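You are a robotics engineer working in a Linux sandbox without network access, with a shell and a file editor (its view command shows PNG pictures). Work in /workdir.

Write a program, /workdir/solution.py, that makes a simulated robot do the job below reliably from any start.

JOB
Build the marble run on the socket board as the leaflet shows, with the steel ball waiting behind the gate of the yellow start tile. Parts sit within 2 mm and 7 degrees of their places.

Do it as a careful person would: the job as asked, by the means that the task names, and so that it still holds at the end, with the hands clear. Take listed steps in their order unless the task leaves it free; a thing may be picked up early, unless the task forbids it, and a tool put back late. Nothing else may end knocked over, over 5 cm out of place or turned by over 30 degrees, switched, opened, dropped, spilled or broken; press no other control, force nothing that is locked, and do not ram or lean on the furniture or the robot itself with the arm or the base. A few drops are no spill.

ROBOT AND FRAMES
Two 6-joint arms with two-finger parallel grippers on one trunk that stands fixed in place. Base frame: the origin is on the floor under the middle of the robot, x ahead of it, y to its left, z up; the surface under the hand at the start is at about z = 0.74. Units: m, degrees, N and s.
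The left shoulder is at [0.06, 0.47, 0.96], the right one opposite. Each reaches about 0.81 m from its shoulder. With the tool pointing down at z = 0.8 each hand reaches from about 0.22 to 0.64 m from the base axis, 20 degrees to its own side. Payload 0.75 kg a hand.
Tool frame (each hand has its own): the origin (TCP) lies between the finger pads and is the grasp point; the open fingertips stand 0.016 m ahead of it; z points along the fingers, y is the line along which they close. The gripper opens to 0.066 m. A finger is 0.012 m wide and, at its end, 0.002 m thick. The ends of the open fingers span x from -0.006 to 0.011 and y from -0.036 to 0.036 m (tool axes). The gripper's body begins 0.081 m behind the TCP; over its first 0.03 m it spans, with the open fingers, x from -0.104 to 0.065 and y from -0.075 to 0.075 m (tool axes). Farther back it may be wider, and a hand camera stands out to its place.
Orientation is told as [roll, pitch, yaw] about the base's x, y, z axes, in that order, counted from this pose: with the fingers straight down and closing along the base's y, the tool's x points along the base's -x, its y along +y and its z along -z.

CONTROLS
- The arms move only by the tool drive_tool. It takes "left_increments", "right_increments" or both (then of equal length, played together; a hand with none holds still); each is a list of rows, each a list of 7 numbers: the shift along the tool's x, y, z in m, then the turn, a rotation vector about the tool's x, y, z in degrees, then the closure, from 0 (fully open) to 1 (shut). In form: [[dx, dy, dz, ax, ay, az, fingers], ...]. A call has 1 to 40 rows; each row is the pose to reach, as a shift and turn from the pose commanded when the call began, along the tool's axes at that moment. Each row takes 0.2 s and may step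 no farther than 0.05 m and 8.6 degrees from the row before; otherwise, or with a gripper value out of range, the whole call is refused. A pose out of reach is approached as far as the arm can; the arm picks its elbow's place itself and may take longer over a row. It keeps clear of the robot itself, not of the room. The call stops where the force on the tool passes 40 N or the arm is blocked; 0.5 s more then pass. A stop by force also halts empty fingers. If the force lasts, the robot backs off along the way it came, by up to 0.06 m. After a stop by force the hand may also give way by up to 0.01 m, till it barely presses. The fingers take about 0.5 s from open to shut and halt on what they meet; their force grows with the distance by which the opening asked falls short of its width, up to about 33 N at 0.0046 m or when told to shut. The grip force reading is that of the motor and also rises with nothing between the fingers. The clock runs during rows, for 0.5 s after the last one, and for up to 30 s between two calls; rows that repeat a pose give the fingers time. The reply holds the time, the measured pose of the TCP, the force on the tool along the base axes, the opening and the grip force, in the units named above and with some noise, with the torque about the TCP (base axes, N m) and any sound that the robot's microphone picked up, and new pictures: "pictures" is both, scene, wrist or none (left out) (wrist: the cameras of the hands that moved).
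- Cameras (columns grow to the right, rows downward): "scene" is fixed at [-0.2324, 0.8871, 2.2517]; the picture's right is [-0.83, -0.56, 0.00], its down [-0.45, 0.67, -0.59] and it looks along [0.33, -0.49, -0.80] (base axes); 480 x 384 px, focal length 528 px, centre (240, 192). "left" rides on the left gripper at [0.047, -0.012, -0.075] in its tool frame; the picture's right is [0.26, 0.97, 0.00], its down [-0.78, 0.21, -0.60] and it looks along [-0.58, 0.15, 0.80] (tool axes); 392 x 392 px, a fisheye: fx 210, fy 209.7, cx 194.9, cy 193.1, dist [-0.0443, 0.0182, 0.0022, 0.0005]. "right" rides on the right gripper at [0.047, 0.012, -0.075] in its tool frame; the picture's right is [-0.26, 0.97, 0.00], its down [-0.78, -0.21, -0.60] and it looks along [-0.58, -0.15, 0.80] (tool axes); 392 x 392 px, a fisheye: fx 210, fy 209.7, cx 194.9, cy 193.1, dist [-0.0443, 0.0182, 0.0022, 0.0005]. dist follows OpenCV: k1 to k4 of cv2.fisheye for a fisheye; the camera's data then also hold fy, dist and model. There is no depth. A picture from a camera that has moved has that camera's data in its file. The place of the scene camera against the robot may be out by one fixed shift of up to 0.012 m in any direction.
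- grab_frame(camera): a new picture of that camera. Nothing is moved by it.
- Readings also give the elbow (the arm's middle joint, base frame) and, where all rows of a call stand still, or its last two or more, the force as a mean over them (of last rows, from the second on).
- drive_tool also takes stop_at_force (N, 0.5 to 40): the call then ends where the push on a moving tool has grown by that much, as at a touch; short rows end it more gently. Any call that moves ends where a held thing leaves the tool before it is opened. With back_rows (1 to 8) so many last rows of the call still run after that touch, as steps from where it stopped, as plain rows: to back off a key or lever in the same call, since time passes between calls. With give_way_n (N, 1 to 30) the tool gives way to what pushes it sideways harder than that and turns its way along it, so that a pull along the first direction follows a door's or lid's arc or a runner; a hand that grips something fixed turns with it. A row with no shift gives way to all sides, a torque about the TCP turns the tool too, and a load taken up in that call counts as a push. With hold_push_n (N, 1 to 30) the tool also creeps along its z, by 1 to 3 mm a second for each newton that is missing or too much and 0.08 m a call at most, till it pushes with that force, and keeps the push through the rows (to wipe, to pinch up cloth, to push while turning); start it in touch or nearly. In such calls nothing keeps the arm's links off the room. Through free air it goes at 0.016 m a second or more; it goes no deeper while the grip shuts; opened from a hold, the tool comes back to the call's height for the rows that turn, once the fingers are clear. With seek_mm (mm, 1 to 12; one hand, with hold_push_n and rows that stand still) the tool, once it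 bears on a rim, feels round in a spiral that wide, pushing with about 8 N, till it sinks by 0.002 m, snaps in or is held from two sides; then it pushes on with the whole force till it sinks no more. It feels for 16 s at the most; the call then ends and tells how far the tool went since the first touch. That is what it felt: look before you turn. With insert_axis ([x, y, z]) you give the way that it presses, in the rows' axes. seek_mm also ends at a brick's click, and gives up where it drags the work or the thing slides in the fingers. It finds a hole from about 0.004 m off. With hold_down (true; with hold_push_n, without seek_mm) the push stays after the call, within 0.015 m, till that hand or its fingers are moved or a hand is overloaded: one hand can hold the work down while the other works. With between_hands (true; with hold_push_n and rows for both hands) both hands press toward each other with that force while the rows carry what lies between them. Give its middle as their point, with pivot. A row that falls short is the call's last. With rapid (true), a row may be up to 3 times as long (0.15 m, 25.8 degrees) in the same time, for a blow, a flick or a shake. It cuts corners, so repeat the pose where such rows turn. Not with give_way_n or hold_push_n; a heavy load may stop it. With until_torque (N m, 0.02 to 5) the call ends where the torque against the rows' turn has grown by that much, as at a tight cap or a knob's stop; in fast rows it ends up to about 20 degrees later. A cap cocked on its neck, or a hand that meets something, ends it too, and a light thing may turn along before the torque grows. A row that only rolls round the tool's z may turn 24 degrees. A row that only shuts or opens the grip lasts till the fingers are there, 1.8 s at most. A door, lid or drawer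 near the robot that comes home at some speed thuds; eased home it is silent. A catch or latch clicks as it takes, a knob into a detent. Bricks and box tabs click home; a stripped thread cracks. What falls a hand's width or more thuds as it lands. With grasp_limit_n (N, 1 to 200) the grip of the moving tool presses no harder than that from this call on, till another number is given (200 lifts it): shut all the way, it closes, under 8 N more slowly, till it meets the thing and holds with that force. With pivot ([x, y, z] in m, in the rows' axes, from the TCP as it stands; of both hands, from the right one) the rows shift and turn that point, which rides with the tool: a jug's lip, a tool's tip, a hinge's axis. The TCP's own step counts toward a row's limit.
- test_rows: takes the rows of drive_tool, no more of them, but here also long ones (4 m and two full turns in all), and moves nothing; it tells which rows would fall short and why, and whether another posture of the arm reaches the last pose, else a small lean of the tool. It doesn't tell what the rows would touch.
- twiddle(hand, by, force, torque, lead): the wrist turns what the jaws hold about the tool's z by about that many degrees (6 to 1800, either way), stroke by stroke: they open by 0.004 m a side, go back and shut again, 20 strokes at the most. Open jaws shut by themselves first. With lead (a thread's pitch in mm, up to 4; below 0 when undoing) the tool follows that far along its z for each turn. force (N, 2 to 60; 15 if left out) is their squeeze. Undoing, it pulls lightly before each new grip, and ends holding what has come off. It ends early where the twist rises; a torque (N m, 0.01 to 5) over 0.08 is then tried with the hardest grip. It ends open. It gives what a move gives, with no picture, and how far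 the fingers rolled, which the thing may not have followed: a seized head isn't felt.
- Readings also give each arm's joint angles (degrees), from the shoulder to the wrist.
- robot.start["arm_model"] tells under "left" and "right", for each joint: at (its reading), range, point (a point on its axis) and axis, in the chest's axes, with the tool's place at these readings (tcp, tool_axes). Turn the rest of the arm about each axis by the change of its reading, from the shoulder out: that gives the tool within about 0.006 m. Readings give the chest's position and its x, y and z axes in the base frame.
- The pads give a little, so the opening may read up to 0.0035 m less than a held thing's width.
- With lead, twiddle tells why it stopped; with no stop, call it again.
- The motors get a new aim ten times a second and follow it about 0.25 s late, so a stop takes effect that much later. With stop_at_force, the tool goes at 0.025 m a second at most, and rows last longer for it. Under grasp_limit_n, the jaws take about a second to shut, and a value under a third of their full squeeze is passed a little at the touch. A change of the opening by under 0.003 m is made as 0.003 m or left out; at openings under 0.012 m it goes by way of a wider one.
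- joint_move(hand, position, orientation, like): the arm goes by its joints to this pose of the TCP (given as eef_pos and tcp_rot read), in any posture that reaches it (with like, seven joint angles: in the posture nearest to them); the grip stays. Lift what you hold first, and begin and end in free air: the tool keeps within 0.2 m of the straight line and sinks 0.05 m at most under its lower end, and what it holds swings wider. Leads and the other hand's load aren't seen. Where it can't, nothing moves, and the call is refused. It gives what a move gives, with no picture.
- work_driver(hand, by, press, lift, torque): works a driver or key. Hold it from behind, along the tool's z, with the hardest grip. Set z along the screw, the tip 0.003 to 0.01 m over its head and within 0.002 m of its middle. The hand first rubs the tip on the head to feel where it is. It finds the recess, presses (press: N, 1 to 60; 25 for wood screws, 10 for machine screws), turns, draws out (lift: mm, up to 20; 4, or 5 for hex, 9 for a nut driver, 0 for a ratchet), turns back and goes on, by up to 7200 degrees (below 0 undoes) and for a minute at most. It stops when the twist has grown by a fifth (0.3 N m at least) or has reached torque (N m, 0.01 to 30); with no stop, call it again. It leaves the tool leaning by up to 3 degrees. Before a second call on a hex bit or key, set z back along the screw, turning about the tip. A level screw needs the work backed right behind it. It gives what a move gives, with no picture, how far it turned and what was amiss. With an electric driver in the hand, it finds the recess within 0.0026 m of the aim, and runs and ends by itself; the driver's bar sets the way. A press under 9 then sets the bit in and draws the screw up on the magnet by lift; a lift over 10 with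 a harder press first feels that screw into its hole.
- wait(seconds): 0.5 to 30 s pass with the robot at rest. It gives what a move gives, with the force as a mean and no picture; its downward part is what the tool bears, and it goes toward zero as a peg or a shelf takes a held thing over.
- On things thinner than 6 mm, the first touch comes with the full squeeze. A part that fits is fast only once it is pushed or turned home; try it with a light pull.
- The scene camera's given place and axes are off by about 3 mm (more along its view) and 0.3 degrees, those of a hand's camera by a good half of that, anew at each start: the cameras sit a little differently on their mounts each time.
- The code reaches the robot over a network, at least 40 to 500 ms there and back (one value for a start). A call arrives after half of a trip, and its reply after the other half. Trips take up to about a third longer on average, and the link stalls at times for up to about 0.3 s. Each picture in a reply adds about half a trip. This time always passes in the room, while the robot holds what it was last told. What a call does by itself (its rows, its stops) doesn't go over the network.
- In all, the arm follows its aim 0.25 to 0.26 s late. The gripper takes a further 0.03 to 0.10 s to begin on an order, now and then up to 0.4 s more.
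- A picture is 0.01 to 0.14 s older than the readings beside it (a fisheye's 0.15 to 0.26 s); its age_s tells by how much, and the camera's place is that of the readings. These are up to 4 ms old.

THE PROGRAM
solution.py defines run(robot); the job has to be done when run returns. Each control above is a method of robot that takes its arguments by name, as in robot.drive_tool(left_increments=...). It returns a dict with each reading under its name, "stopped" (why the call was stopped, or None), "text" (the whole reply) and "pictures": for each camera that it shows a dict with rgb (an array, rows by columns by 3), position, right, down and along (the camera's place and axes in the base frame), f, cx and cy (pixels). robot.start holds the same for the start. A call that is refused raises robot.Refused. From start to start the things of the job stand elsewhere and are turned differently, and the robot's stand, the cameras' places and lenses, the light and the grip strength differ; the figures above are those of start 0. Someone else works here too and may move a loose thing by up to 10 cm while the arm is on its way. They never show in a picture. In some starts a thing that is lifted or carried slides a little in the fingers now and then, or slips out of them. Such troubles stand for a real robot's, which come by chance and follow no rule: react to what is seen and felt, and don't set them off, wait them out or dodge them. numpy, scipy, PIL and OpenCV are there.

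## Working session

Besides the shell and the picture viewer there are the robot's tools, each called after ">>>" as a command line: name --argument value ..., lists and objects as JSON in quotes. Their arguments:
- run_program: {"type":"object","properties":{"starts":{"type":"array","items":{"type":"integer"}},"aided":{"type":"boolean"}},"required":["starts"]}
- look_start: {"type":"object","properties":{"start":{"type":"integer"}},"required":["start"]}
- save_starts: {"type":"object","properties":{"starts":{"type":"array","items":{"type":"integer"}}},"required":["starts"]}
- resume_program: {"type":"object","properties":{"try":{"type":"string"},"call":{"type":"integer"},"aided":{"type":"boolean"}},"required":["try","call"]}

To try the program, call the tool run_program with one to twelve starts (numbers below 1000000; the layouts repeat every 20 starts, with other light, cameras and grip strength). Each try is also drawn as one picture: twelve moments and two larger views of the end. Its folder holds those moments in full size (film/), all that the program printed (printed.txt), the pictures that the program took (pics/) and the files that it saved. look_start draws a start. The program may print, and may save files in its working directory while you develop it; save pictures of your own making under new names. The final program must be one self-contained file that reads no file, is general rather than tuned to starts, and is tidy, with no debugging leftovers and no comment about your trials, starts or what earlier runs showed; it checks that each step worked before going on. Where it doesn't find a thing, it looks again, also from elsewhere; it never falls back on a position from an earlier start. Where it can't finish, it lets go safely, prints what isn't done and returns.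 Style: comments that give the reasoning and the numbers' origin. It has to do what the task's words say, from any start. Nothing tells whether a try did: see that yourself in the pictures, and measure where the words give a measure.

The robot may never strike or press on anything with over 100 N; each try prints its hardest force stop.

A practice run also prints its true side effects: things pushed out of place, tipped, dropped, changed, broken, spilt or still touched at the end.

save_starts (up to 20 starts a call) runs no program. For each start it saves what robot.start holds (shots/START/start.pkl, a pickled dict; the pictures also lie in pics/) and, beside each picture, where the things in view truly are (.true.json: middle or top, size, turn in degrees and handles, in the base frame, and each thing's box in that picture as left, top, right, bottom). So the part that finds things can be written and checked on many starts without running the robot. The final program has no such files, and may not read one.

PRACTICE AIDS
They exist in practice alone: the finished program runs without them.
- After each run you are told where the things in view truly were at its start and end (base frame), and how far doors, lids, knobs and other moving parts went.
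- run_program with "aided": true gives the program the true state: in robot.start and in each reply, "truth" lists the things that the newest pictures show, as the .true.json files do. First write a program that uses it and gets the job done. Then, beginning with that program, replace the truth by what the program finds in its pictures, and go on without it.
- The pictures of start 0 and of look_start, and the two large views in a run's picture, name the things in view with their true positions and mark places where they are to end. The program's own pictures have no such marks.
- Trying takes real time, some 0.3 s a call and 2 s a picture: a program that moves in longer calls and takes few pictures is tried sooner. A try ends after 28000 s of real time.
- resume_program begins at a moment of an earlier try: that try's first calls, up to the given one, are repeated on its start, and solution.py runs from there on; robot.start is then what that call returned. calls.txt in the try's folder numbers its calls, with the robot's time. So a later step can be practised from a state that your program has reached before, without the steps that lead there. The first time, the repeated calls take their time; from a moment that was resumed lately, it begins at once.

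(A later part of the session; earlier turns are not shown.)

```bash
cd /workdir && cat src/40_board.py src/45_parts.py
```

```text
# --------------------------------------------------------------------------
# The board, which also serves to calibrate the arms
# --------------------------------------------------------------------------

TABLE_Z = 0.74
BOARD_HEIGHT = 0.016
BOARD_Z = TABLE_Z + BOARD_HEIGHT
PITCH = 0.060
ROW = PITCH * np.sqrt(3) / 2

# Board axes: the origin on its top in the middle, x along the rows, y from the row of six to the row of four.
SOCKETS = np.array([(x * PITCH, y * ROW, 0) for y, count in ((-1, 6), (0, 5), (1, 4))
                    for x in np.arange(count) - (count - 1) / 2])
CORNERS = SOCKETS[[0, 11, 14, 5]]
BOARD_MARGIN = 0.0357   # from a corner socket's middle to the rounded outline

# The white print has much more blue in it than the tan sockets or the wooden table.
SOCKET_EDGES = joined(hexagon(15 * MM, 0, BLUE, 5).at(shift(*socket)) for socket in SOCKETS)


def board_stencil(cell, yaw):
    """A filter that answers to the board's pattern: dark sockets in a white field, and no white around it."""
    x, y = plan_grid(0.23, cell)
    points = carry(turn("z", -yaw), np.dstack([x, y, 0 * x]))
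    distance = norm(points[:, :, None] - SOCKETS, axis=-1).min(-1)
    zones = (distance < 0.014, (distance > 0.019) & (distance < 0.032), (distance > 0.042) & (distance < 0.062))
    return np.float32(sum(w * zone / zone.sum() for w, zone in zip((-0.7, 1.0, -0.3), zones)))


def search_board(shot, built=()):
    """Fit the board, knowing nothing but its height and the (kind, pose) of what is built on it; None if it isn't seen."""
    cell = 0.005
    ahead = shot.eye[:3, 3] + 0.1 * shot.eye[:3, 2]
    colours, shown, points = shot.plan(shift(ahead[0], ahead[1], BOARD_Z), 0.5, cell)
    if not shown.any():
        return None
    dark, light = np.percentile(colours[shown][:, 2], [40, 96])
    white = np.float32(np.where(shown, np.clip((colours[..., 2] - dark) / (light - dark + 1), 0, 1) - 0.5, 0))
    guesses = []
    for yaw in np.arange(0, 360, 5) * DEG:
        answer = cv2.filter2D(white, -1, board_stencil(cell, yaw), borderType=cv2.BORDER_CONSTANT)
        for _ in range(2):
            row, column = np.unravel_index(np.argmax(answer), answer.shape)
            guesses.append((answer[row, column], level(*points[row, column], yaw)))
            cv2.circle(answer, (int(column), int(row)), 8, -1.0, -1)
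    # A guess that is one socket out, or turned round, also answers well; the true one explains the most edges.
    guesses.sort(key=lambda guess: -guess[0])
    fits = [fit_edges(shot.behind(solid for kind, pose in built for solid in kind.solids(board @ pose)), board,
                      SOCKET_EDGES, slack(30, 15, 5, 5), (8, 6, 4, 3, 2, 1.5)) for _, board in guesses[:12]]
    # The leaflet's drawings of the board fit as well as the board does, but they stand upright.
    fits = [fit for fit in fits if lean_of(fit.pose) < 20 * DEG and fit.holds(0.9, 160 if built else 270)]
    return max(fits, key=lambda fit: 2 * fit.matched - fit.shown, default=None)


class Calibration:
    """Both arms' faults and the board's place, fitted to the pictures that show the board."""

    Sighting = namedtuple("Sighting", "side q board_in_tool weight")

    def __init__(self):
        self.reset()

    def reset(self):
        self.linkage = {side: Linkage(side) for side in SIDE}
        self.place = None     # x, y, z and yaw of the board
        self.sightings = []

    @property
    def board(self):
        return level(*self.place)

    def add(self, side, q, fit):
        if self.place is None:
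            self.place = np.r_[fit.pose[:3, 3], yaw_of(fit.pose)]
        # Beside the picture's own doubt, the readings leave 0.2 mm and 0.05 degrees open at the hand.
        lever = inv(fit.pose) @ self.linkage[side].tool(q)
        spread = np.eye(6)
        spread[:3, 3:] = np.cross(lever[:3, 3], np.eye(3)).T
        doubt = inv(fit.information + 1e-3 * np.eye(6)) + spread @ np.diag(slack(0.2, 0.2, 0.05, 0.05) ** 2) @ spread.T
        self.sightings.append(self.Sighting(side, q, inv(lever), np.linalg.cholesky(inv(doubt)).T))
        for _ in range(3):
            self.improve()

    @staticmethod
    def misses(sighting, values):
        """A sighting's six errors in standard deviations, given its arm's faults and the board's place."""
        board = Linkage(sighting.side, values[:16]).tool(sighting.q) @ sighting.board_in_tool
        return sighting.weight @ to_step(inv(board) @ level(*values[16:]))

    def worst_miss(self):
        return max(norm(self.misses(s, np.r_[self.linkage[s.side].faults, self.place])) for s in self.sightings)

    def improve(self):
        values = np.r_[self.linkage["left"].faults, self.linkage["right"].faults, self.place]
        usual = np.r_[np.zeros(32), self.place[:2], BOARD_Z, self.place[3]]
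        prior = 1 / np.r_[Linkage.SPREAD, Linkage.SPREAD, 1, 1, 2 * MM, 1] ** 2
        normal, pull = np.diag(prior), prior * (usual - values)
        for sighting in self.sightings:
            first = 16 * list(SIDE).index(sighting.side)
            own = np.r_[first:first + 16, 32:36]
            miss = self.misses(sighting, values[own])
            rows = np.array([miss - self.misses(sighting, values[own] + 1e-6 * e) for e in np.eye(20)]).T * 1e6
            normal[np.ix_(own, own)] += rows.T @ rows
            pull[own] += rows.T @ miss
        values = values + np.linalg.solve(normal, pull)
        self.linkage = {side: Linkage(side, values[16 * k:16 * k + 16]) for k, side in enumerate(SIDE)}
        self.place = values[32:]


# --------------------------------------------------------------------------
# The parts.  Sizes are in mm here, fitted to hand pictures from several sides.
# --------------------------------------------------------------------------

STOREY = 10 * MM    # the body of a riser or tile
PEG = 3 * MM        # the hexagonal peg under it, and the depth of a socket

Solid = namedtuple("Solid", "middle radius low high")   # an upright cylinder


def mm_line(start, end, count, across=(0, 1, 0), grows=ANY):
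    return line(np.array(start) * MM, np.array(end) * MM, across, grows, count)


def mm_arc(radius, z, count, first=0.0, last=360.0, middle=(0, 0), grows=ANY):
    return arc(radius * MM, z * MM, grows, count, first, last, np.array(middle) * MM)


def grip_pose(heading, tilt, roll=0.0, depth=0.0):
    """The tool with the lower corner of its 10.4 mm wide fingertips this far under the origin (degrees and mm)."""
    beyond = (depth - 5.2 * abs(np.sin(tilt * DEG))) / np.cos(tilt * DEG)
    return tool_pose((0, 0, 0), heading * DEG, tilt * DEG, roll * DEG) @ shift(z=beyond * MM) @ inv(PINCH)


class Kind:
    """What a sort of part looks like, and how it can be held."""

    name = ""
    period = 2 * np.pi   # after this turn it looks and fits the same
    stands = 0.0         # its origin's height over a flat top that it lies on
    face = 0.0           # the height, over its origin, of what is seen from above
    width = 0.0          # between the fingers
    opening = FULL_GAP   # of the fingers as they come and go
    cylinders = ()       # x, y, radius, bottom and top of the cylinders that it is made of
    cell = 2 * MM        # of the plan in which it is sought
    stencil_yaws = (0.0,)
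    freedom = np.ones(6)   # which of the six numbers of its pose a picture tells
    blur = 0.0           # evens out glints before its edges are fitted
    contrast = 0.3       # the least difference of its tint between it and its surroundings
    sure = 0.8           # the least share of its edges that a true sighting matches
    drop = 2.5 * MM      # how far over its seat it is let go
    guided = PEG         # below this height over its seat it can touch the seat's sides
    within = np.array([0.5 * MM, 1.5 * DEG, 1.0 * DEG])   # how well it is lined up: place, lean and yaw

    def __init__(self):
        poses, awkwardness = zip(*self.list_grips())
        self.grips, self.awkwardness = np.array(poses), np.array(awkwardness)
        self.size = max(np.hypot(x, y) + radius for x, y, radius, _, _ in self.cylinders)
        # Points around its underside, to keep it off things while it is carried.
        self.hull = np.concatenate([mm_arc(radius, -self.stands / MM, int(radius / 2) + 1, middle=(x, y)).points
                                    for x, y, radius, _, _ in self.cylinders])

    def list_grips(self):
        """Yield each pose of the tool in the part's axes, with a cost for how awkward it is."""
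        raise NotImplementedError

    def tint(self, rgb):
        """How much each cell of a plan has of the part's look, from 0 to 1; steel is grey, and unlike the ground around it."""
        ground = cv2.medianBlur(np.uint8(np.clip(rgb, 0, 255)), 45)
        return ramp(norm(rgb - ground, axis=-1), 20, 110) * ramp(rgb[..., 2] / (rgb[..., 0] + 5), 0.65, 0.8)

    def zones(self, x, y):
        """Pairs of zones around its origin (x and y in mm): the first has that look, the second has not."""
        raise NotImplementedError

    def outline(self, eye):
        """The edges that fix its place, for a camera at this point of its own axes."""
        raise NotImplementedError

    def edges(self, eye):
        """All of its edges."""
        return self.outline(eye)

    def solids(self, pose):
        for x, y, radius, low, high in np.array(self.cylinders) * MM:
            middle = carry(pose, (x, y, 0))
            yield Solid(middle[:2], radius, middle[2] + low, middle[2] + high)

    def seatings(self):
        """Each way to let it go over a seat, in the seat's axes, with a cost."""
        return [(turn("z", yaw), 0.0) for yaw in np.arange(0, 2 * np.pi - 1e-6, self.period)]

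    def fills(self, gap):
        """Whether fingers shut to this gap hold it; the pads give up to 3.5 mm."""
        return -4.5 * MM < gap - self.width < 2 * MM

    def sits(self, miss):
        """Whether it is in its place when seen this step off it; the bounds are less than its peg is high and wide."""
        return norm(miss[:2]) < 1.5 * MM and abs(miss[2]) < 1.8 * MM and norm(miss[3:5]) < 2.5 * DEG and abs(miss[5]) < 5 * DEG

    def turned_like(self, seat, pose):
        """Of the ways to sit on a seat, the one nearest to a pose."""
        yaw = yaw_of(inv(seat) @ pose)
        return seat @ turn("z", yaw - wrap(yaw, self.period))


class Disc(Kind):
    """A riser or tile; its origin is the middle of the face that it stands on, above its peg."""

    radius = 29.5
    stands = PEG
    face = STOREY
    contrast = 0.2
    ports = ()       # directions of its pockets, in degrees
    rim = None       # the top edge of its wall
    inner = None     # the edges that fix its turn

    def __init__(self):
        self.width = 2 * self.radius * MM
        self.cylinders = ((0, 0, self.radius - 0.3, 0, 9.5),) + self.cylinders
        super().__init__()

    def list_grips(self):
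        for heading, tilt in itertools.product(range(0, 360, 5), range(0, 46, 5)):
            # A finger is 10 degrees wide to each side at the rim, and a pocket 13.
            if all(abs(wrap(heading + 90 - port, 180)) >= 30 for port in self.ports):
                # The fingertips' middle is 4 to 5.5 mm up its wall, so that their lower corner stays clear.
                pose = shift(z=(4 + 2 * np.sin(tilt * DEG)) * MM) @ tool_pose((0, 0, 0), heading * DEG, tilt * DEG)
                # Beyond 30 degrees the camera sees its top at a very flat angle.
                yield pose @ inv(PINCH), (tilt / 25) ** 2 + (tilt / 30) ** 6

    def zones(self, x, y):
        distance = np.hypot(x, y) - self.radius
        return [(distance < -3, (distance > 4) & (distance < 10))]

    def edges(self, eye):
        return self.outline(eye) + self.inner


class Riser(Disc):
    name = "teal riser"
    radius = 22.5
    period = 60 * DEG
    rim = mm_arc(22.35, 10, 36, grows=-RED)
    inner = hexagon(14.95 * MM, STOREY, GREEN, 5)
    within = np.array([0.5 * MM, 1.5 * DEG, 1.4 * DEG])

    def tint(self, rgb):
        return ramp(1 - rgb[..., 0] / (rgb[..., 1:].min(-1) + 5), 0.15, 0.35)

    def outline(self, eye):
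        """Both edges of the white ring, which reaches 1.3 mm down the wall."""
        faces = ((eye - self.rim.points) * self.rim.across).sum(1) > 0
        outer = Edges(self.rim.points - np.outer(faces, (0, 0, 1.3 * MM)), *self.rim.fields()[1:])
        return outer + mm_arc(20.7, 10, 36, grows=RED)


def pocket_edges(port):
    """The top of the 13.6 mm wide pocket that takes a rail's end."""
    return joined(mm_line((23, y, 10), (28.3, y, 10), 3) for y in (-6.8, 6.8)).at(turn("z", port * DEG))


class Tile(Disc):
    def outline(self, eye):
        """The wall's top, and its foot where it faces the camera; neither where the two can't be told apart."""
        sight = eye - self.rim.points
        wall = self.rim.points[:, 2] * (sight * self.rim.across).sum(1) / norm(sight, axis=1)
        foot = Edges(self.rim.points * (1, 1, 0), *self.rim.fields()[1:])
        return self.rim[(wall < 0.4 * MM) | (wall > 2.2 * MM)] + foot[wall > 2.2 * MM]


class Bend(Tile):
    name = "white bend tile"
    ports = (180, 60)
    rim = mm_arc(29.5, 10, 32, 196, 404) + mm_arc(29.5, 10, 14, 76, 164)
    inner = joined([pocket_edges(180), pocket_edges(60)]
                   + [mm_arc(36.95 + side, 10, 12, 272, 328, (-21.33, 36.95)) for side in (-6.66, 6.66)])

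    def tint(self, rgb):
        return ramp(rgb.min(-1), 100, 170)


class Catch(Tile):
    name = "orange catch tile"
    ports = (180,)
    rim = mm_arc(29.5, 10, 44, -164, 164)
    inner = joined([mm_arc(19.4, 10, 28, -155, 155)] + [mm_line((-19, y, 10), (-28.3, y, 10), 7) for y in (-6.8, 6.8)])

    def tint(self, rgb):
        red, green, blue = np.moveaxis(rgb + 5, -1, 0)
        return ramp(green / red, 0.72, 0.6) * ramp(blue / red, 0.55, 0.42)


class Start(Tile):
    """Its half away from the pocket is 6 mm higher and carries the gate's button."""

    name = "yellow start tile"
    ports = (0,)
    cylinders = ((-15, 0, 14, 0, 15.5), (-9, 17, 10, 0, 15.5), (-10, -16.7, 5.5, 0, 23.3))
    rim = mm_arc(29.5, 16, 24, 92, 268) + mm_arc(29.5, 10, 9, 16, 76) + mm_arc(29.5, 10, 9, -76, -16)
    inner = joined([pocket_edges(0), mm_arc(6.6, 16, 6, 90, 270, (-15.5, 0)), mm_arc(5.8, 23.8, 12, middle=(-10, -16.7))]
                   + [mm_line((1.75, 8 * s, 16), (1.75, 28.5 * s, 16), 6, (1, 0, 0))
                      + mm_line((-14, 6.6 * s, 16), (1, 6.6 * s, 16), 5)
                      + mm_line((8, 6 * s, 10), (21, 6.8 * s, 10), 4) for s in (-1, 1)])

    def tint(self, rgb):
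        red, green, blue = np.moveaxis(rgb + 5, -1, 0)
        return ramp(green / red, 0.6, 0.72) * ramp(blue / green, 0.55, 0.4)


class Rail(Kind):
    """Two steel rods, joined near each end by a cream plate with cheeks; its origin lies between the rods."""

    period = np.pi
    stands = 3.2 * MM
    width = 12.6 * MM
    opening = 22 * MM
    cell = 1 * MM
    stencil_yaws = np.arange(0, 180, 4) * DEG
    blur = 0.5 * MM
    sure = 0.75
    drop = 5 * MM
    guided = 7.5 * MM

    def __init__(self, name, half, holds, middle_plate=()):
        self.name, self.half, self.holds = name, half, holds
        self.plate_ends = (half - 8.3, half - 17) + middle_plate
        self.within = np.array([0.4 * MM, 1.0 * DEG, 0.4 / half])
        self.cylinders = tuple((x, 0, 7, -3, 2) for x in np.linspace(7 - half, half - 7, int(half / 4)))
        super().__init__()

    def list_grips(self):
        for x, heading, tilt, roll, depth in itertools.product(
                self.holds, (0, 180), range(-10, 46, 5), range(-25, 26, 5), (5.5, 4.5, 3.2)):
            # Rolled fingers meet one rod nearer to their tips.
            spare = depth - 6.3 * abs(np.sin(roll * DEG))
            if spare >= 2.5:
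                cost = (tilt / 30) ** 2 + (roll / 15) ** 2 + (x / 30) ** 2 + (5.5 - spare) / 2
                yield shift(x * MM) @ grip_pose(heading, tilt, roll, depth), cost

    def seatings(self):
        """Let go with one rod a little low, it rolls flat in the pockets; that lets the hand reach farther."""
        return [(flip @ turn("x", roll * DEG), (roll / 9) ** 2)
                for flip, _ in super().seatings() for roll in (0, -7, 7, -14, 14)]

    def sits(self, miss):
        """An end that has missed its pocket lies 3 mm too high or more."""
        return np.abs(miss[:2]).max() < 1.4 * MM and abs(miss[2]) + abs(miss[4]) * self.half * MM < 2.5 * MM

    def zones(self, x, y):
        """Each half by itself, so that the rods have to end where they should."""
        pairs = []
        for s in (-1, 1):
            inward, rods = self.half - s * x, np.abs(np.abs(y) - 5) < 1.1
            plate = np.any([np.abs(s * x - end + 4.35) < 6.5 for end in self.plate_ends[::2]], 0)
            between = (np.abs(y) < 1.6) & ~plate
            pairs += [(rods & (inward > 2) & (s * x > 0), between & (inward > 0) & (s * x > 0)),
                      (rods & (inward > 2) & (s * x > 0), (np.abs(np.abs(y) - 11.5) < 1.5) & (inward > 0) & (s * x > 0)),
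                      (rods & (inward > 1) & (inward < 7), rods & (inward < -2.5) & (inward > -9))]
        return pairs

    def outline(self, eye):
        """The plates' ends, and the rods' tips and sides; rods are light on a dark ground and dark on a light one."""
        pieces = [mm_line((s * x, -2.3, -1.8), (s * x, 2.3, -1.8), 4, (1, 0, 0)) for s in (-1, 1) for x in self.plate_ends]
        for s in (-1, 1):
            pieces += [mm_line((x, 5 * s - 0.4, 0), (x, 5 * s + 0.4, 0), 2, (1, 0, 0)) for x in (-self.half, self.half)]
            # A rod's outline lies to each side of its axis, across the line of sight; cheeks hide some of the outer one.
            across = unit(np.array([0, eye[2], 5 * s * MM - eye[1]]))
            for side in (-1, 1):
                point, length = np.array([0, 5 * s, 0]) + 1.2 * side * across, np.array([self.half - 1, 0, 0])
                rod = mm_line(point - length, point + length, int(self.half / 2.2), across)
                from_end = self.half - np.abs(rod.points[:, 0]) / MM
                pieces.append(rod[(side != s) | (from_end < 7) | (from_end > 21)])
        return joined(pieces)


class Ball(Kind):
    name = "steel ball"
    period = 10 * DEG
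    stands = 6.35 * MM
    width = 12.7 * MM
    opening = 20 * MM
    cylinders = ((0, 0, 6.35, -6, 6),)
    cell = 1 * MM
    freedom = np.array([1, 1, 0.1, 0.01, 0.01, 0.01])
    contrast = 0.4
    sure = 0.9
    drop = guided = 5.5 * MM
    within = np.array([0.8 * MM, 5 * DEG, 5 * DEG])

    def list_grips(self):
        for heading, tilt, depth in itertools.product(range(0, 360, 10), range(0, 46, 5), (3.4, 4.2, 5.0)):
            pose = grip_pose(heading, tilt, 0, depth)
            beyond = -(inv(pose @ PINCH))[2, 3]
            if beyond > 1.5 * MM:
                yield pose, (tilt / 30) ** 2 + abs(3.5 - beyond / MM)

    def zones(self, x, y):
        distance = np.hypot(x, y)
        return [(distance < 4.6, (distance > 7) & (distance < 11))]

    def outline(self, eye):
        """The horizon as the ball mirrors it: the room above is bluer than anything that the ball lies on."""
        normals = unit(unit(eye) + mm_arc(1, 0, 24).across)
        along = unit(np.roll(normals, -1, 0) - np.roll(normals, 1, 0))
        return Edges(self.stands * normals, along, np.cross(along, unit(eye)), -BLUE)

    def sits(self, miss):
        return norm(miss[:3]) < 5 * MM

    def turned_like(self, seat, pose):
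        return frame(pose[:3, :3], seat[:3, 3])


RISER, BEND, CATCH, START, BALL = Riser(), Bend(), Catch(), Start(), Ball()
SHORT_RAIL = Rail("short track rail", 36.7, holds=(0,))
LONG_RAIL = Rail("long track rail", 66.7, holds=(-22, -14, 0, 14, 22), middle_plate=(4,))
KINDS = RISER, START, CATCH, BEND, LONG_RAIL, SHORT_RAIL, BALL


def eye_of(shot, pose):
    return carry(inv(pose), shot.eye[:3, 3])


def fits_near(shot, kind, guess, loose, axes):
    """Yield fits of a part: a disc's from the guess itself, then anything's from a search around it."""
    own = inv(axes) @ guess

    def settle(pose):
        expected = axes
        if isinstance(kind, Disc):
            outline = kind.outline(eye_of(shot, pose @ own)).at(own)
            pose = fit_edges(shot, pose, outline, np.r_[loose[:5], 0.1 * DEG], (3, 2)).pose
            swing = round(min(3 * loose[5], kind.period / 2) / DEG)
            turns = own @ np.array([turn("z", yaw * DEG) for yaw in range(-swing, swing + 1)]) @ inv(own)
            pose = pose @ turns[np.argmax(match_scores(shot, pose @ turns, kind.inner.at(own)))]
            expected = axes @ own @ turn("z", yaw_of(inv(guess) @ pose @ own)) @ inv(own)
        fit = fit_edges(shot, pose, kind.edges(eye_of(shot, pose @ own)).at(own), loose, (2.5, 2, 1.5), expected)
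        return fit._replace(pose=fit.pose @ own)

    if isinstance(kind, Disc):
        yield settle(axes)
    yield settle(search(shot, axes, kind.edges(eye_of(shot, guess)).at(own), loose))


def locate(shot, kind, guess, *slacks, axes=None):
    """Fit a part near a guess, with each slack in turn till the fit is good; they are in its own axes, or in those given.

    One picture tells little about the distance along the line of sight, so a fit from farther off has to be clearly better.
    """
    if kind.blur:
        shot = shot.blurred(kind.blur * shot.focal[0] / norm(eye_of(shot, guess)))
    best = None
    for loose in slacks:
        for fit in fits_near(shot, kind, guess, loose * kind.freedom, guess if axes is None else axes):
            if best is None or 3 * fit.matched - fit.shown > 3 * best.matched - 0.85 * best.shown:
                best = fit
            if best.holds(0.88):
                return best
    return best


def locate_held(shot, kind, tool, held):
    """Fit a part in the fingers: it lies midway between them, but may have slid or swung in their plane."""
    pinch, guess = tool @ PINCH, tool @ held
    across = pinch[:3, 1]
    forward = unit(np.cross(across, guess[:3, 2]))
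    yaw = 6.0
    if isinstance(kind, Rail):
        # The flat fingers leave a rail no turn about the upright.
        along, yaw = forward * np.sign(forward @ guess[:3, 0]), 0.2
        guess[:3, :3] = np.array([along, np.cross(guess[:3, 2], along), guess[:3, 2]]).T
    guess[:3, 3] -= across * (across @ (guess - pinch)[:3, 3])
    axes = frame(np.array([forward, across, np.cross(forward, across)]).T, pinch[:3, 3])
    return locate(shot, kind, guess, np.array([3 * MM, 0.25 * MM, 3 * MM, 2 * DEG, 4 * DEG, yaw * DEG]), axes=axes)


def spot(shot, kind, height):
    """Poses at this height at which the picture shows the kind's look in the kind's shape, the best first."""
    ahead = shot.eye[:3, 3] + (shot.eye[2, 3] - height) * shot.eye[:3, 2] / 4
    colours, shown, points = shot.plan(shift(ahead[0], ahead[1], height + kind.face), 0.24, kind.cell)
    tint = np.float32(np.where(shown, kind.tint(colours), 0))
    x, y = plan_grid(kind.size + 15, kind.cell / MM)
    answers = []
    for yaw in kind.stencil_yaws:
        pairs = kind.zones(x * np.cos(yaw) + y * np.sin(yaw), y * np.cos(yaw) - x * np.sin(yaw))
        stencil = np.mean([inside / inside.sum() - outside / outside.sum() for inside, outside in pairs], 0)
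        answers.append(cv2.filter2D(tint, -1, np.float32(stencil), borderType=cv2.BORDER_CONSTANT))
    answer, best_yaw = np.max(answers, 0), np.argmax(answers, 0)
    while answer.max() > kind.contrast:
        row, column = np.unravel_index(np.argmax(answer), answer.shape)
        yield level(*points[row, column, :2], height, kind.stencil_yaws[best_yaw[row, column]])
        cv2.circle(answer, (int(column), int(row)), int(kind.width / kind.cell), 0.0, -1)


def stands_out(shot, kind, pose):
    """The least contrast among a kind's pairs of zones at a pose; what is hidden counts against it."""
    reach = kind.size + 30
    colours, shown, _ = shot.plan(pose @ shift(z=kind.face), reach * MM, kind.cell)
    tint = kind.tint(colours)
    return min(np.where(shown, tint, 0)[inside].mean() - np.where(shown, tint, 1)[outside].mean()
               for inside, outside in kind.zones(*plan_grid(reach, kind.cell / MM)))
```

```bash
cd /workdir && cat src/50_arm.py src/55_site.py src/60_plan.py
```

```text
# --------------------------------------------------------------------------
# Moving an arm
# --------------------------------------------------------------------------

def resting(side, q):
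    """The command at which the joints rest at q; they sag in proportion to their load."""
    return q - np.array([0, 0.18, 0.075, 0.6, 0.6, 0]) * DEG * weight_torques(side, q)


def stiction(side, q):
    """How far beyond that a command must lead for a joint to move (command less reading, going both ways)."""
    return np.array([0.18, 0.38 + 0.095 * weight_torques(side, q)[1], 0.47, 0.33, 0.28, 0.35]) * DEG


def bearing(side, position):
    offset = np.asarray(position)[:2] - shoulder(side)[:2]
    return np.arctan2(offset[1], offset[0])


class Arm:
    """One arm, moved in true poses and with its joints' friction allowed for."""

    def __init__(self, robot, side, calibration):
        self.robot, self.side, self.calibration = robot, side, calibration
        self.mount = nominal_mount(side)
        self.closure = 0.0
        self.picture = robot.start["pictures"].get(side)
        self.read(robot.start)
        self.command = read_pose(side, robot.start)   # rows count from it

    @property
    def linkage(self):
        return self.calibration.linkage[self.side]

    @property
    def tool(self):
        return self.linkage.tool(self.q)

    def read(self, reply):
        self.q = read_joints(self.side, reply)
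        self.gap = reply[self.side + "_finger_gap"]

    def can_reach(self, pose, spare=0.0):
        return joint_room(self.linkage.solve(pose)).min() >= spare

    def strain(self, poses):
        """A cost for each of many poses that grows toward the joints' limits; infinite close to them."""
        usual = self.linkage.bend(np.array([0, 45, 70, 0, 50, 0]) * DEG)
        room = joint_room(joints_for(self.side, poses) - usual)
        return np.where(room.min(1) > 3 * DEG, 2 * (ramp(room, 15 * DEG, 0) ** 2).sum(1), np.inf)

    def swing(self, q):
        """Go by joint_move, which also sets the command anew; only for free air."""
        self.command = chain(self.side, resting(self.side, q))[0]
        angles = Rotation.from_matrix((self.command @ DOWN)[:3, :3]).as_euler("xyz", degrees=True)
        try:
            self.read(self.robot.joint_move(hand=self.side, position=self.command[:3, 3].tolist(),
                                            orientation=angles.tolist()))
        except self.robot.Refused as refusal:
            raise Trouble(f"the {self.side} arm refused a move: {refusal}") from refusal

    def play(self, commands):
        """Send joint commands, one a row; steps that are too long for a row are split."""
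        poses, last = [], self.command
        for q in commands:
            pose = chain(self.side, q)[0]
            step = to_step(inv(last) @ pose)
            parts = 1 + int(max(norm(step[:3]) / 0.049, norm(step[3:]) / (8.5 * DEG)))
            poses += [between(last, pose, (k + 1) / parts) for k in range(parts)]
            last = pose
        for first in range(0, len(poses), 40):
            batch = poses[first:first + 40]
            steps = [to_step(inv(self.command) @ pose) for pose in batch]
            rows = [np.r_[step[:3], step[3:] / DEG, self.closure].tolist() for step in steps]
            reply = self.robot.drive_tool(**{self.side + "_increments": rows})
            self.read(reply)
            self.command = batch[-1]
            if reply["stopped"] or "out of reach" in reply["text"]:
                self.swing(self.q)
                raise Trouble(f"the {self.side} arm was stopped: {reply['stopped'] or 'out of reach'}")

    def follow(self, path):
        """Go through joint readings, one a row, each joint's command leading it by its friction."""
        commands, lead, last = [], np.zeros(6), self.q
        for q in path:
            lead = np.clip(lead + (q - last) / (0.15 * DEG), -1, 1)
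            commands.append(resting(self.side, q) + lead * stiction(self.side, q))
            last = q
        self.play(commands + [commands[-1], resting(self.side, last)])

    def straight(self, start, end, speed):
        step = to_step(inv(start) @ end)
        rows = 1 + int(max(norm(step[:3]) / (0.2 * speed), norm(step[3:]) / (7 * DEG)))
        return [self.linkage.solve(between(start, end, (k + 1) / rows)) for k in range(rows)]

    def move(self, *poses, speed=0.15):
        """Go in straight lines through true poses."""
        self.follow([q for a, b in zip((self.tool,) + poses, poses) for q in self.straight(a, b, speed)])

    def sweep(self, start, end, speed=0.2):
        """The way between two poses by the joints, at a height that changes evenly."""
        q0, q1 = self.linkage.solve(start), self.linkage.solve(end)
        rows = 1 + int(max(norm((end - start)[:3, 3]) / (0.2 * speed), np.abs(q1 - q0).max() / (7 * DEG)))
        path = []
        for share in np.arange(1, rows + 1) / rows:
            q = q0 + share * (q1 - q0)
            pose = self.linkage.tool(q)
            pose[2, 3] = start[2, 3] + share * (end[2, 3] - start[2, 3])
            lifted = self.linkage.solve(pose)
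            path.append(lifted if joint_room(lifted).min() > -3 * DEG else q)
        return path

    def lever(self, point):
        """How a point that rides with the tool shifts and turns with each joint."""
        _, points, axes = chain(self.side, self.q + self.linkage.bend(self.q))
        return np.r_[np.cross(axes, point - points).T, axes.T]

    def line_up(self, held, goal, within, tries=12):
        """Bring what rides on the tool (held) to where lowering the shoulder alone takes it to the goal.

        The joints move in jerks of about 0.2 degrees.  That is 2 mm from the shoulder
        but 0.6 mm from the wrist, so the wrist is nudged till a jerk lands well.
        """
        for _ in range(tries):
            now = self.tool @ held
            lever = self.lever(now[:3, 3])
            miss = np.r_[(goal - now)[:3, 3], to_step(goal @ inv(now))[3:]]
            miss -= lever[:, 1] * miss[2] / lever[2, 1]
            if np.all(np.array([norm(miss[:2]), norm(miss[3:5]), abs(miss[5])]) < within):
                return True
            others = lever[:, [0, 2, 3, 4, 5]] - np.outer(lever[:, 1], lever[2, [0, 2, 3, 4, 5]]) / lever[2, 1]
            weights = 1 / np.array([within[0], within[0], 1, within[1], within[1], within[2]])
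            best = np.inf, None
            for used in itertools.product((0, 1), repeat=5):
                rows = others * weights[:, None] * used
                step = np.linalg.lstsq(rows, miss * weights, rcond=1e-6)[0]
                scatter = rows * np.array([0.08, 0.2, 0.12, 0.18, 0.16]) * DEG
                left = norm(rows @ step - miss * weights) ** 2 + 0.5 * norm(scatter) ** 2
                if any(used) and left < best[0]:
                    best = left, np.insert(step, 1, 0.0)
            step, stick = best[1], stiction(self.side, self.q)
            far = np.abs(step) > 0.3 * DEG
            rest = resting(self.side, self.q + np.where(far, step, 0))
            push = np.where(far, stick, np.maximum(np.abs(step) / 0.22, 1.3 * stick)) * np.sign(np.round(step, 6))
            self.play([rest + push] * (2 if far.any() else 1) + [rest])
        return False

    def lower(self, depth, speed=0.02):
        """Lower the hand by the shoulder alone, so that the other joints stay as they were lined up."""
        angle = -depth / self.lever(self.tool[:3, 3])[2, 1]
        rows = 1 + int(abs(depth) / (0.2 * speed))
        self.follow([self.q + np.eye(6)[1] * angle * (k + 1) / rows for k in range(rows)])

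    def set_gap(self, gap):
        """Open or shut the fingers while the arm rests."""
        self.closure = float(np.clip(1 - gap / FULL_GAP, 0, 1))
        self.play([resting(self.side, self.q)] * 2)

    def shot(self):
        """The latest picture, with the camera's pose as now calibrated."""
        shot = Shot(self.picture, self.tool @ self.mount)
        mask_hand(shot, self.tool, self.gap)
        return shot

    def look(self):
        self.picture = self.robot.grab_frame(camera=self.side)["pictures"][self.side]
        return self.shot()


# --------------------------------------------------------------------------
# The run as the leaflet shows it, and what is known to stand where
# --------------------------------------------------------------------------

TRAY_Z = TABLE_Z + 4 * MM
SUPPORT_Z = TABLE_Z + 14.5 * MM   # the middle of a rail on its supports
POST_Z = TABLE_Z + 22 * MM        # the middle of the ball on its post

# The corners of the board in the ball's order: risers, tile, and the tile's turn that points its pockets along the run.
TOWERS = ((4, START, 60), (3, BEND, 180), (1, BEND, 120), (0, CATCH, -60))


class Step:
    """One part of the run: its kind, and the earlier steps that it rests on."""

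    def __init__(self, name, kind, rests_on=(), nominal=None):
        self.name, self.kind, self.rests_on, self.nominal = name, kind, rests_on, nominal
        self.pose = None   # in the board's axes, once it has been seen in its place
        self.tries = 0     # parts that have been brought to its seat

    def seat(self):
        """Where it belongs, in the board's axes, going by how the parts under it came to lie."""
        under = [step.pose for step in self.rests_on]
        if self.kind is BALL:
            return under[0] @ shift(-12 * MM, 0, 15 * MM)
        if isinstance(self.kind, Rail):
            # The rods' ends lie on the pockets' floors, 3.8 mm up and 26.7 mm from each tile's middle.
            ends = []
            for step, other in zip(self.rests_on, under[::-1]):
                pockets = [carry(step.pose @ turn("z", port * DEG), (26.7 * MM, 0, 3.8 * MM)) for port in step.kind.ports]
                ends.append(min(pockets, key=lambda pocket: norm(pocket - other[:3, 3])))
            x, y, z = ends[1] - ends[0]
            return level(*np.mean(ends, 0), np.arctan2(y, x)) @ turn("y", -np.arctan2(z, np.hypot(x, y)))
        if not under:
            return self.nominal
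        # Each socket has some play; aiming halfway back to the true line keeps a tower from drifting.
        return between(self.nominal, shift(z=STOREY) @ RISER.turned_like(under[0], self.nominal), 0.5)


def leaflet_steps(board):
    """Risers, tiles, rails, ball; within each the far ones first, so that the hand need not reach over them."""
    def remoteness(step):
        spot = carry(board, np.mean([s.nominal[:3, 3] for s in step.rests_on], 0) if step.nominal is None
                     else step.nominal[:3, 3])
        return -round(min(norm((spot - shoulder(side))[:2]) for side in SIDE), 3)

    risers, tiles = [], []
    for number, (corner, (count, kind, yaw)) in enumerate(zip(CORNERS, TOWERS), 1):
        under = ()
        for storey in range(count):
            risers.append(Step(f"riser {storey + 1} of tower {number}", RISER, under, level(*corner[:2], storey * STOREY)))
            under = (risers[-1],)
        tiles.append(Step(f"the {kind.name} of tower {number}", kind, under, level(*corner[:2], count * STOREY, yaw * DEG)))
    rails = [Step(f"the rail from tower {k + 1} to {k + 2}", kind, tiles[k:k + 2])
             for k, kind in enumerate((SHORT_RAIL, LONG_RAIL, SHORT_RAIL))]
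    ball = Step("the ball behind the gate", BALL, tiles[:1])
    return [step for group in (risers, tiles, rails) for step in sorted(group, key=remoteness)] + [ball]


class Part:
    """A part that is not built in."""

    def __init__(self, kind, pose):
        self.kind, self.pose = kind, pose
        self.held = self.taken_at = None   # in the fingers: its pose in the tool's axes, and where the tool took it


class Site:
    """The board, the run on it so far, and the loose parts."""

    def __init__(self, board):
        self.board = board
        self.steps = leaflet_steps(board)
        self.loose = []

    def built(self):
        return [step for step in self.steps if step.pose is not None]

    def next_step(self):
        return next((step for step in self.steps if step.pose is None), None)

    def carried_by(self, step):
        return [other for other in self.built() if step in other.rests_on]

    def solids(self, but=None):
        """Everything but the board, less one part or step."""
        things = [(part.kind, part.pose) for part in self.loose if part is not but]
        things += [(step.kind, self.board @ step.pose) for step in self.built() if step is not but]
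        return [solid for kind, pose in things for solid in kind.solids(pose)]

    def is_clear(self, points, beside, above, but=None, floor=TABLE_Z, leaflet=True):
        """For each set of points (sets, points, 3): whether all keep their distance from everything."""
        sockets = carry(self.board, SOCKETS)
        x, y, z = np.moveaxis(points, -1, 0)
        z = z - above
        # The leaflet is about as wide as 0.5 m, stands 4 cm or more behind the board and leans back by 17 degrees.
        wall = sockets[:, 0].max() + BOARD_MARGIN + 0.04 + 0.3 * (z - TABLE_Z) if leaflet else np.inf
        clear = (z > floor) & ((x < wall) | (np.abs(y - self.board[1, 3]) > 0.26))
        for middle, radius, _, high in [Solid(p[:2], BOARD_MARGIN, TABLE_Z, p[2]) for p in sockets] + self.solids(but):
            clear &= (z > high) | ((x - middle[0]) ** 2 + (y - middle[1]) ** 2 > (radius + beside) ** 2)
        return clear.all(1)

    def hand_is_clear(self, tools, gap, but=None, floor=TABLE_Z):
        """The fingertips may just touch what they stand over; the farther from them, the more room is kept."""
        points = hand_points(gap)
        room = ramp(PINCH[2, 3] - points[:, 2], 0, 60 * MM)
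        return self.is_clear(carry(tools, points), (3 + 7 * room) * MM, (-0.7 + 9 * room) * MM, but, floor)

    def track_board(self, shot, near=(0, 0, 0)):
        """Fit the board and its towers' tops to a picture, truest at a point of the board's axes.

        This follows the board as it gets nudged, and takes out what the calibration has left.
        """
        tops = [step for step in self.built() if isinstance(step.kind, Disc)
                and not any(isinstance(other.kind, Disc) for other in self.carried_by(step))]
        anchor = shift(*near)
        edges = joined([SOCKET_EDGES] + [step.kind.edges(eye_of(shot, self.board @ step.pose)).at(step.pose) for step in tops])
        edges = edges.at(inv(anchor))
        guess = self.board @ anchor
        fit = fit_edges(shot.behind(self.solids()), level(*guess[:3, 3], yaw_of(guess)),
                        edges[norm(edges.points, axis=1) < 0.17], slack(3, 0.7, 0.15, 0.7), (6, 4, 3, 2, 1.5))
        if fit.shown >= 20:
            if not fit.holds(0.55):
                raise Trouble("the board is not where it was")
            self.board = fit.pose @ inv(anchor)
        return fit

    def track_seat(self, shot, step):
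        """A step's seat as a picture shows it; the play in a tower's sockets lets its tile turn by some degrees at a touch."""
        self.track_board(shot, step.seat()[:3, 3])
        for tile in step.rests_on:
            if isinstance(tile.kind, Tile):
                fit = locate(shot.behind(self.solids(but=tile)), tile.kind, self.board @ tile.pose, slack(1, 0.1, 0.1, 2.5))
                if fit.holds(0.75, 20):
                    moved = inv(self.board @ tile.pose) @ fit.pose
                    tile.pose = tile.pose @ level(*moved[:2, 3], 0, yaw_of(moved))
        return self.board @ step.seat()

    def is_over_board(self, pose):
        return norm(carry(self.board, SOCKETS)[:, :2] - pose[:2, 3], axis=1).min() < BOARD_MARGIN

    def scan(self, shot):
        """Add the loose parts that a picture from high up shows; large ones first, as they have bits like small ones."""
        for kind, height in ((RISER, TRAY_Z + PEG), (START, TRAY_Z + PEG), (CATCH, TRAY_Z + PEG), (BEND, TRAY_Z + PEG),
                             (LONG_RAIL, SUPPORT_Z - 2 * MM), (SHORT_RAIL, SUPPORT_Z - 2 * MM), (BALL, POST_Z)):
            if self.missing(kind) <= 0:
                continue
            for guess in itertools.islice(spot(shot.behind(self.solids()), kind, height), 15):
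                pose = self.identify(shot, kind, guess)
                if pose is not None and self.missing(kind) > 0:
                    self.loose.append(Part(kind, pose))

    def identify(self, shot, kind, guess):
        """The pose of a part that isn't known yet, near a guess; None if there is no such part."""
        on_board = shot.along_sight(guess, BOARD_Z - PEG / 2 + kind.stands)
        if self.is_over_board(on_board):
            guess = on_board
        if any(norm(guess[:2, 3] - solid.middle) < solid.radius + 9 * MM for solid in self.solids()):
            return None
        yaw = 60 if isinstance(kind, Disc) else 2
        fit = locate(shot.behind(self.solids()), kind, guess, slack(3, 3, 1.5, yaw), slack(4, 6, 10, yaw))
        # On the tray the rails lie close together, and half of the long one is much like a short one.
        if isinstance(kind, Rail) and guess is not on_board and stands_out(shot, kind, fit.pose) < 0.2:
            return None
        whole = len(kind.edges(eye_of(shot, fit.pose)).points)
        return fit.pose if fit.holds(kind.sure, (kind.sure - 0.1) * whole) else None

    def missing(self, kind):
        """How many more parts of a kind the run needs than are known."""
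        needed = sum(step.kind is kind and step.pose is None for step in self.steps)
        return needed - sum(part.kind is kind for part in self.loose)


# --------------------------------------------------------------------------
# Choosing a part, an arm and a grip
# --------------------------------------------------------------------------

HOVER = 22 * MM      # the hand looks from this far over where it grips
RELAY_COST = 5.0     # as bad as holding a part with the tool tilted by 40 degrees, twice

# One carry: goal is where the part is to lie, and final tells its seat from a place in between.
Leg = namedtuple("Leg", "cost part arm grip goal final")


class Planner:
    """Neither arm reaches everything, so a part may have to be put down for the other arm, or for another grip."""

    def __init__(self, site, arms):
        self.site, self.arms = site, arms

    def costs(self, arm, kind, pose, but=None):
        """The cost of each of a kind's grips on a part at this pose."""
        tools = pose @ kind.grips
        cost = np.maximum(arm.strain(tools), arm.strain(shift(z=HOVER) @ tools)) + kind.awkwardness / 2
        able = np.isfinite(cost)
        if able.any():
            floor = min(pose[2, 3] - kind.stands, TRAY_Z)
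            cost[able] += np.where(self.site.hand_is_clear(tools[able], kind.opening, but, floor), 0, np.inf)
        return cost

    def view(self, kind, pose, rather_not=None):
        """An arm and a pose of its tool from which a part is seen well: over one of its grips."""
        raised = shift(z=HOVER) @ pose
        options = []
        for arm in self.arms:
            tools, costs = raised @ kind.grips, self.costs(arm, kind, raised)
            if rather_not is not None:
                costs = costs + 20 * ramp(angle_between(rather_not, tools), 30 * DEG, 0)
            options.append((costs.min(), arm, tools[np.argmin(costs)]))
        cost, arm, tool = min(options, key=lambda option: option[0])
        if not np.isfinite(cost):
            raise Trouble(f"no arm can look at the {kind.name}")
        return arm, tool

    def relay_places(self, kind, but):
        """Free places on the table in front of the board; for the ball, which would roll away there, free sockets."""
        site = self.site
        if kind is BALL:
            spots = carry(site.board, SOCKETS - (0, 0, PEG))
        else:
            toward_robot = -np.sign(site.board[0, 1])
            spots = carry(site.board, [(x, toward_robot * (ROW + BOARD_MARGIN + 0.055), -BOARD_HEIGHT)
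                                       for x in (-0.08, 0, 0.08)])
        size = kind.size * MM + 15 * MM
        for x, y, z in spots:
            if all(norm((x, y) - solid.middle) > solid.radius + size for solid in site.solids(but)):
                for yaw in np.arange(0, 360, 30) * DEG:
                    place = level(x, y, z + kind.stands, yaw)
                    if kind is BALL or site.is_clear(carry(place, kind.hull)[None], 5 * MM, -1 * MM, but)[0]:
                        yield place

    def best_leg(self, parts, seat):
        """The cheapest first carry that brings one of the parts toward a seat."""
        kind = parts[0].kind
        but = parts[0] if len(parts) == 1 else None
        goals, extras = zip(*[(seat @ way, extra) for way, extra in kind.seatings()])
        at_goal = {arm: np.array([self.costs(arm, kind, shift(z=kind.drop) @ goal, but) + extra
                                  for goal, extra in zip(goals, extras)]) for arm in self.arms}
        # A small cost for turning the hand keeps the choice from wavering between two looks.
        at_part = {(part, arm): self.costs(arm, kind, part.pose, part) + 0.3 * angle_between(arm.tool, part.pose @ kind.grips)
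                   for part in parts for arm in self.arms}

        def legs(places, at_place, final, onward=0.0):
            for (part, arm), first in at_part.items():
                total = first + at_place[arm] + onward
                place, grip = np.unravel_index(np.argmin(total), total.shape)
                yield Leg(total[place, grip], part, arm, kind.grips[grip], places[place], final)

        options = list(legs(goals, at_goal, True))
        places = list(self.relay_places(kind, but)) if min(leg.cost for leg in options) > RELAY_COST else []
        if places:
            lying = {arm: np.array([self.costs(arm, kind, place, but) for place in places]) for arm in self.arms}
            onward = np.min([(lying[arm] + at_goal[arm].min(0)).min(1) for arm in self.arms], 0)
            if kind is BALL:
                # It is let go a little over the socket, and how it is turned there doesn't matter.
                lying = {arm: np.array([self.costs(arm, kind, shift(z=PEG) @ place, but) for place in places])
                         for arm in self.arms}
            options += legs(places, lying, False, RELAY_COST + onward[:, None])
        best = min(options, key=lambda leg: leg.cost)
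        if not np.isfinite(best.cost):
            raise Trouble(f"no arm can take the {kind.name} to its place")
        return best
```

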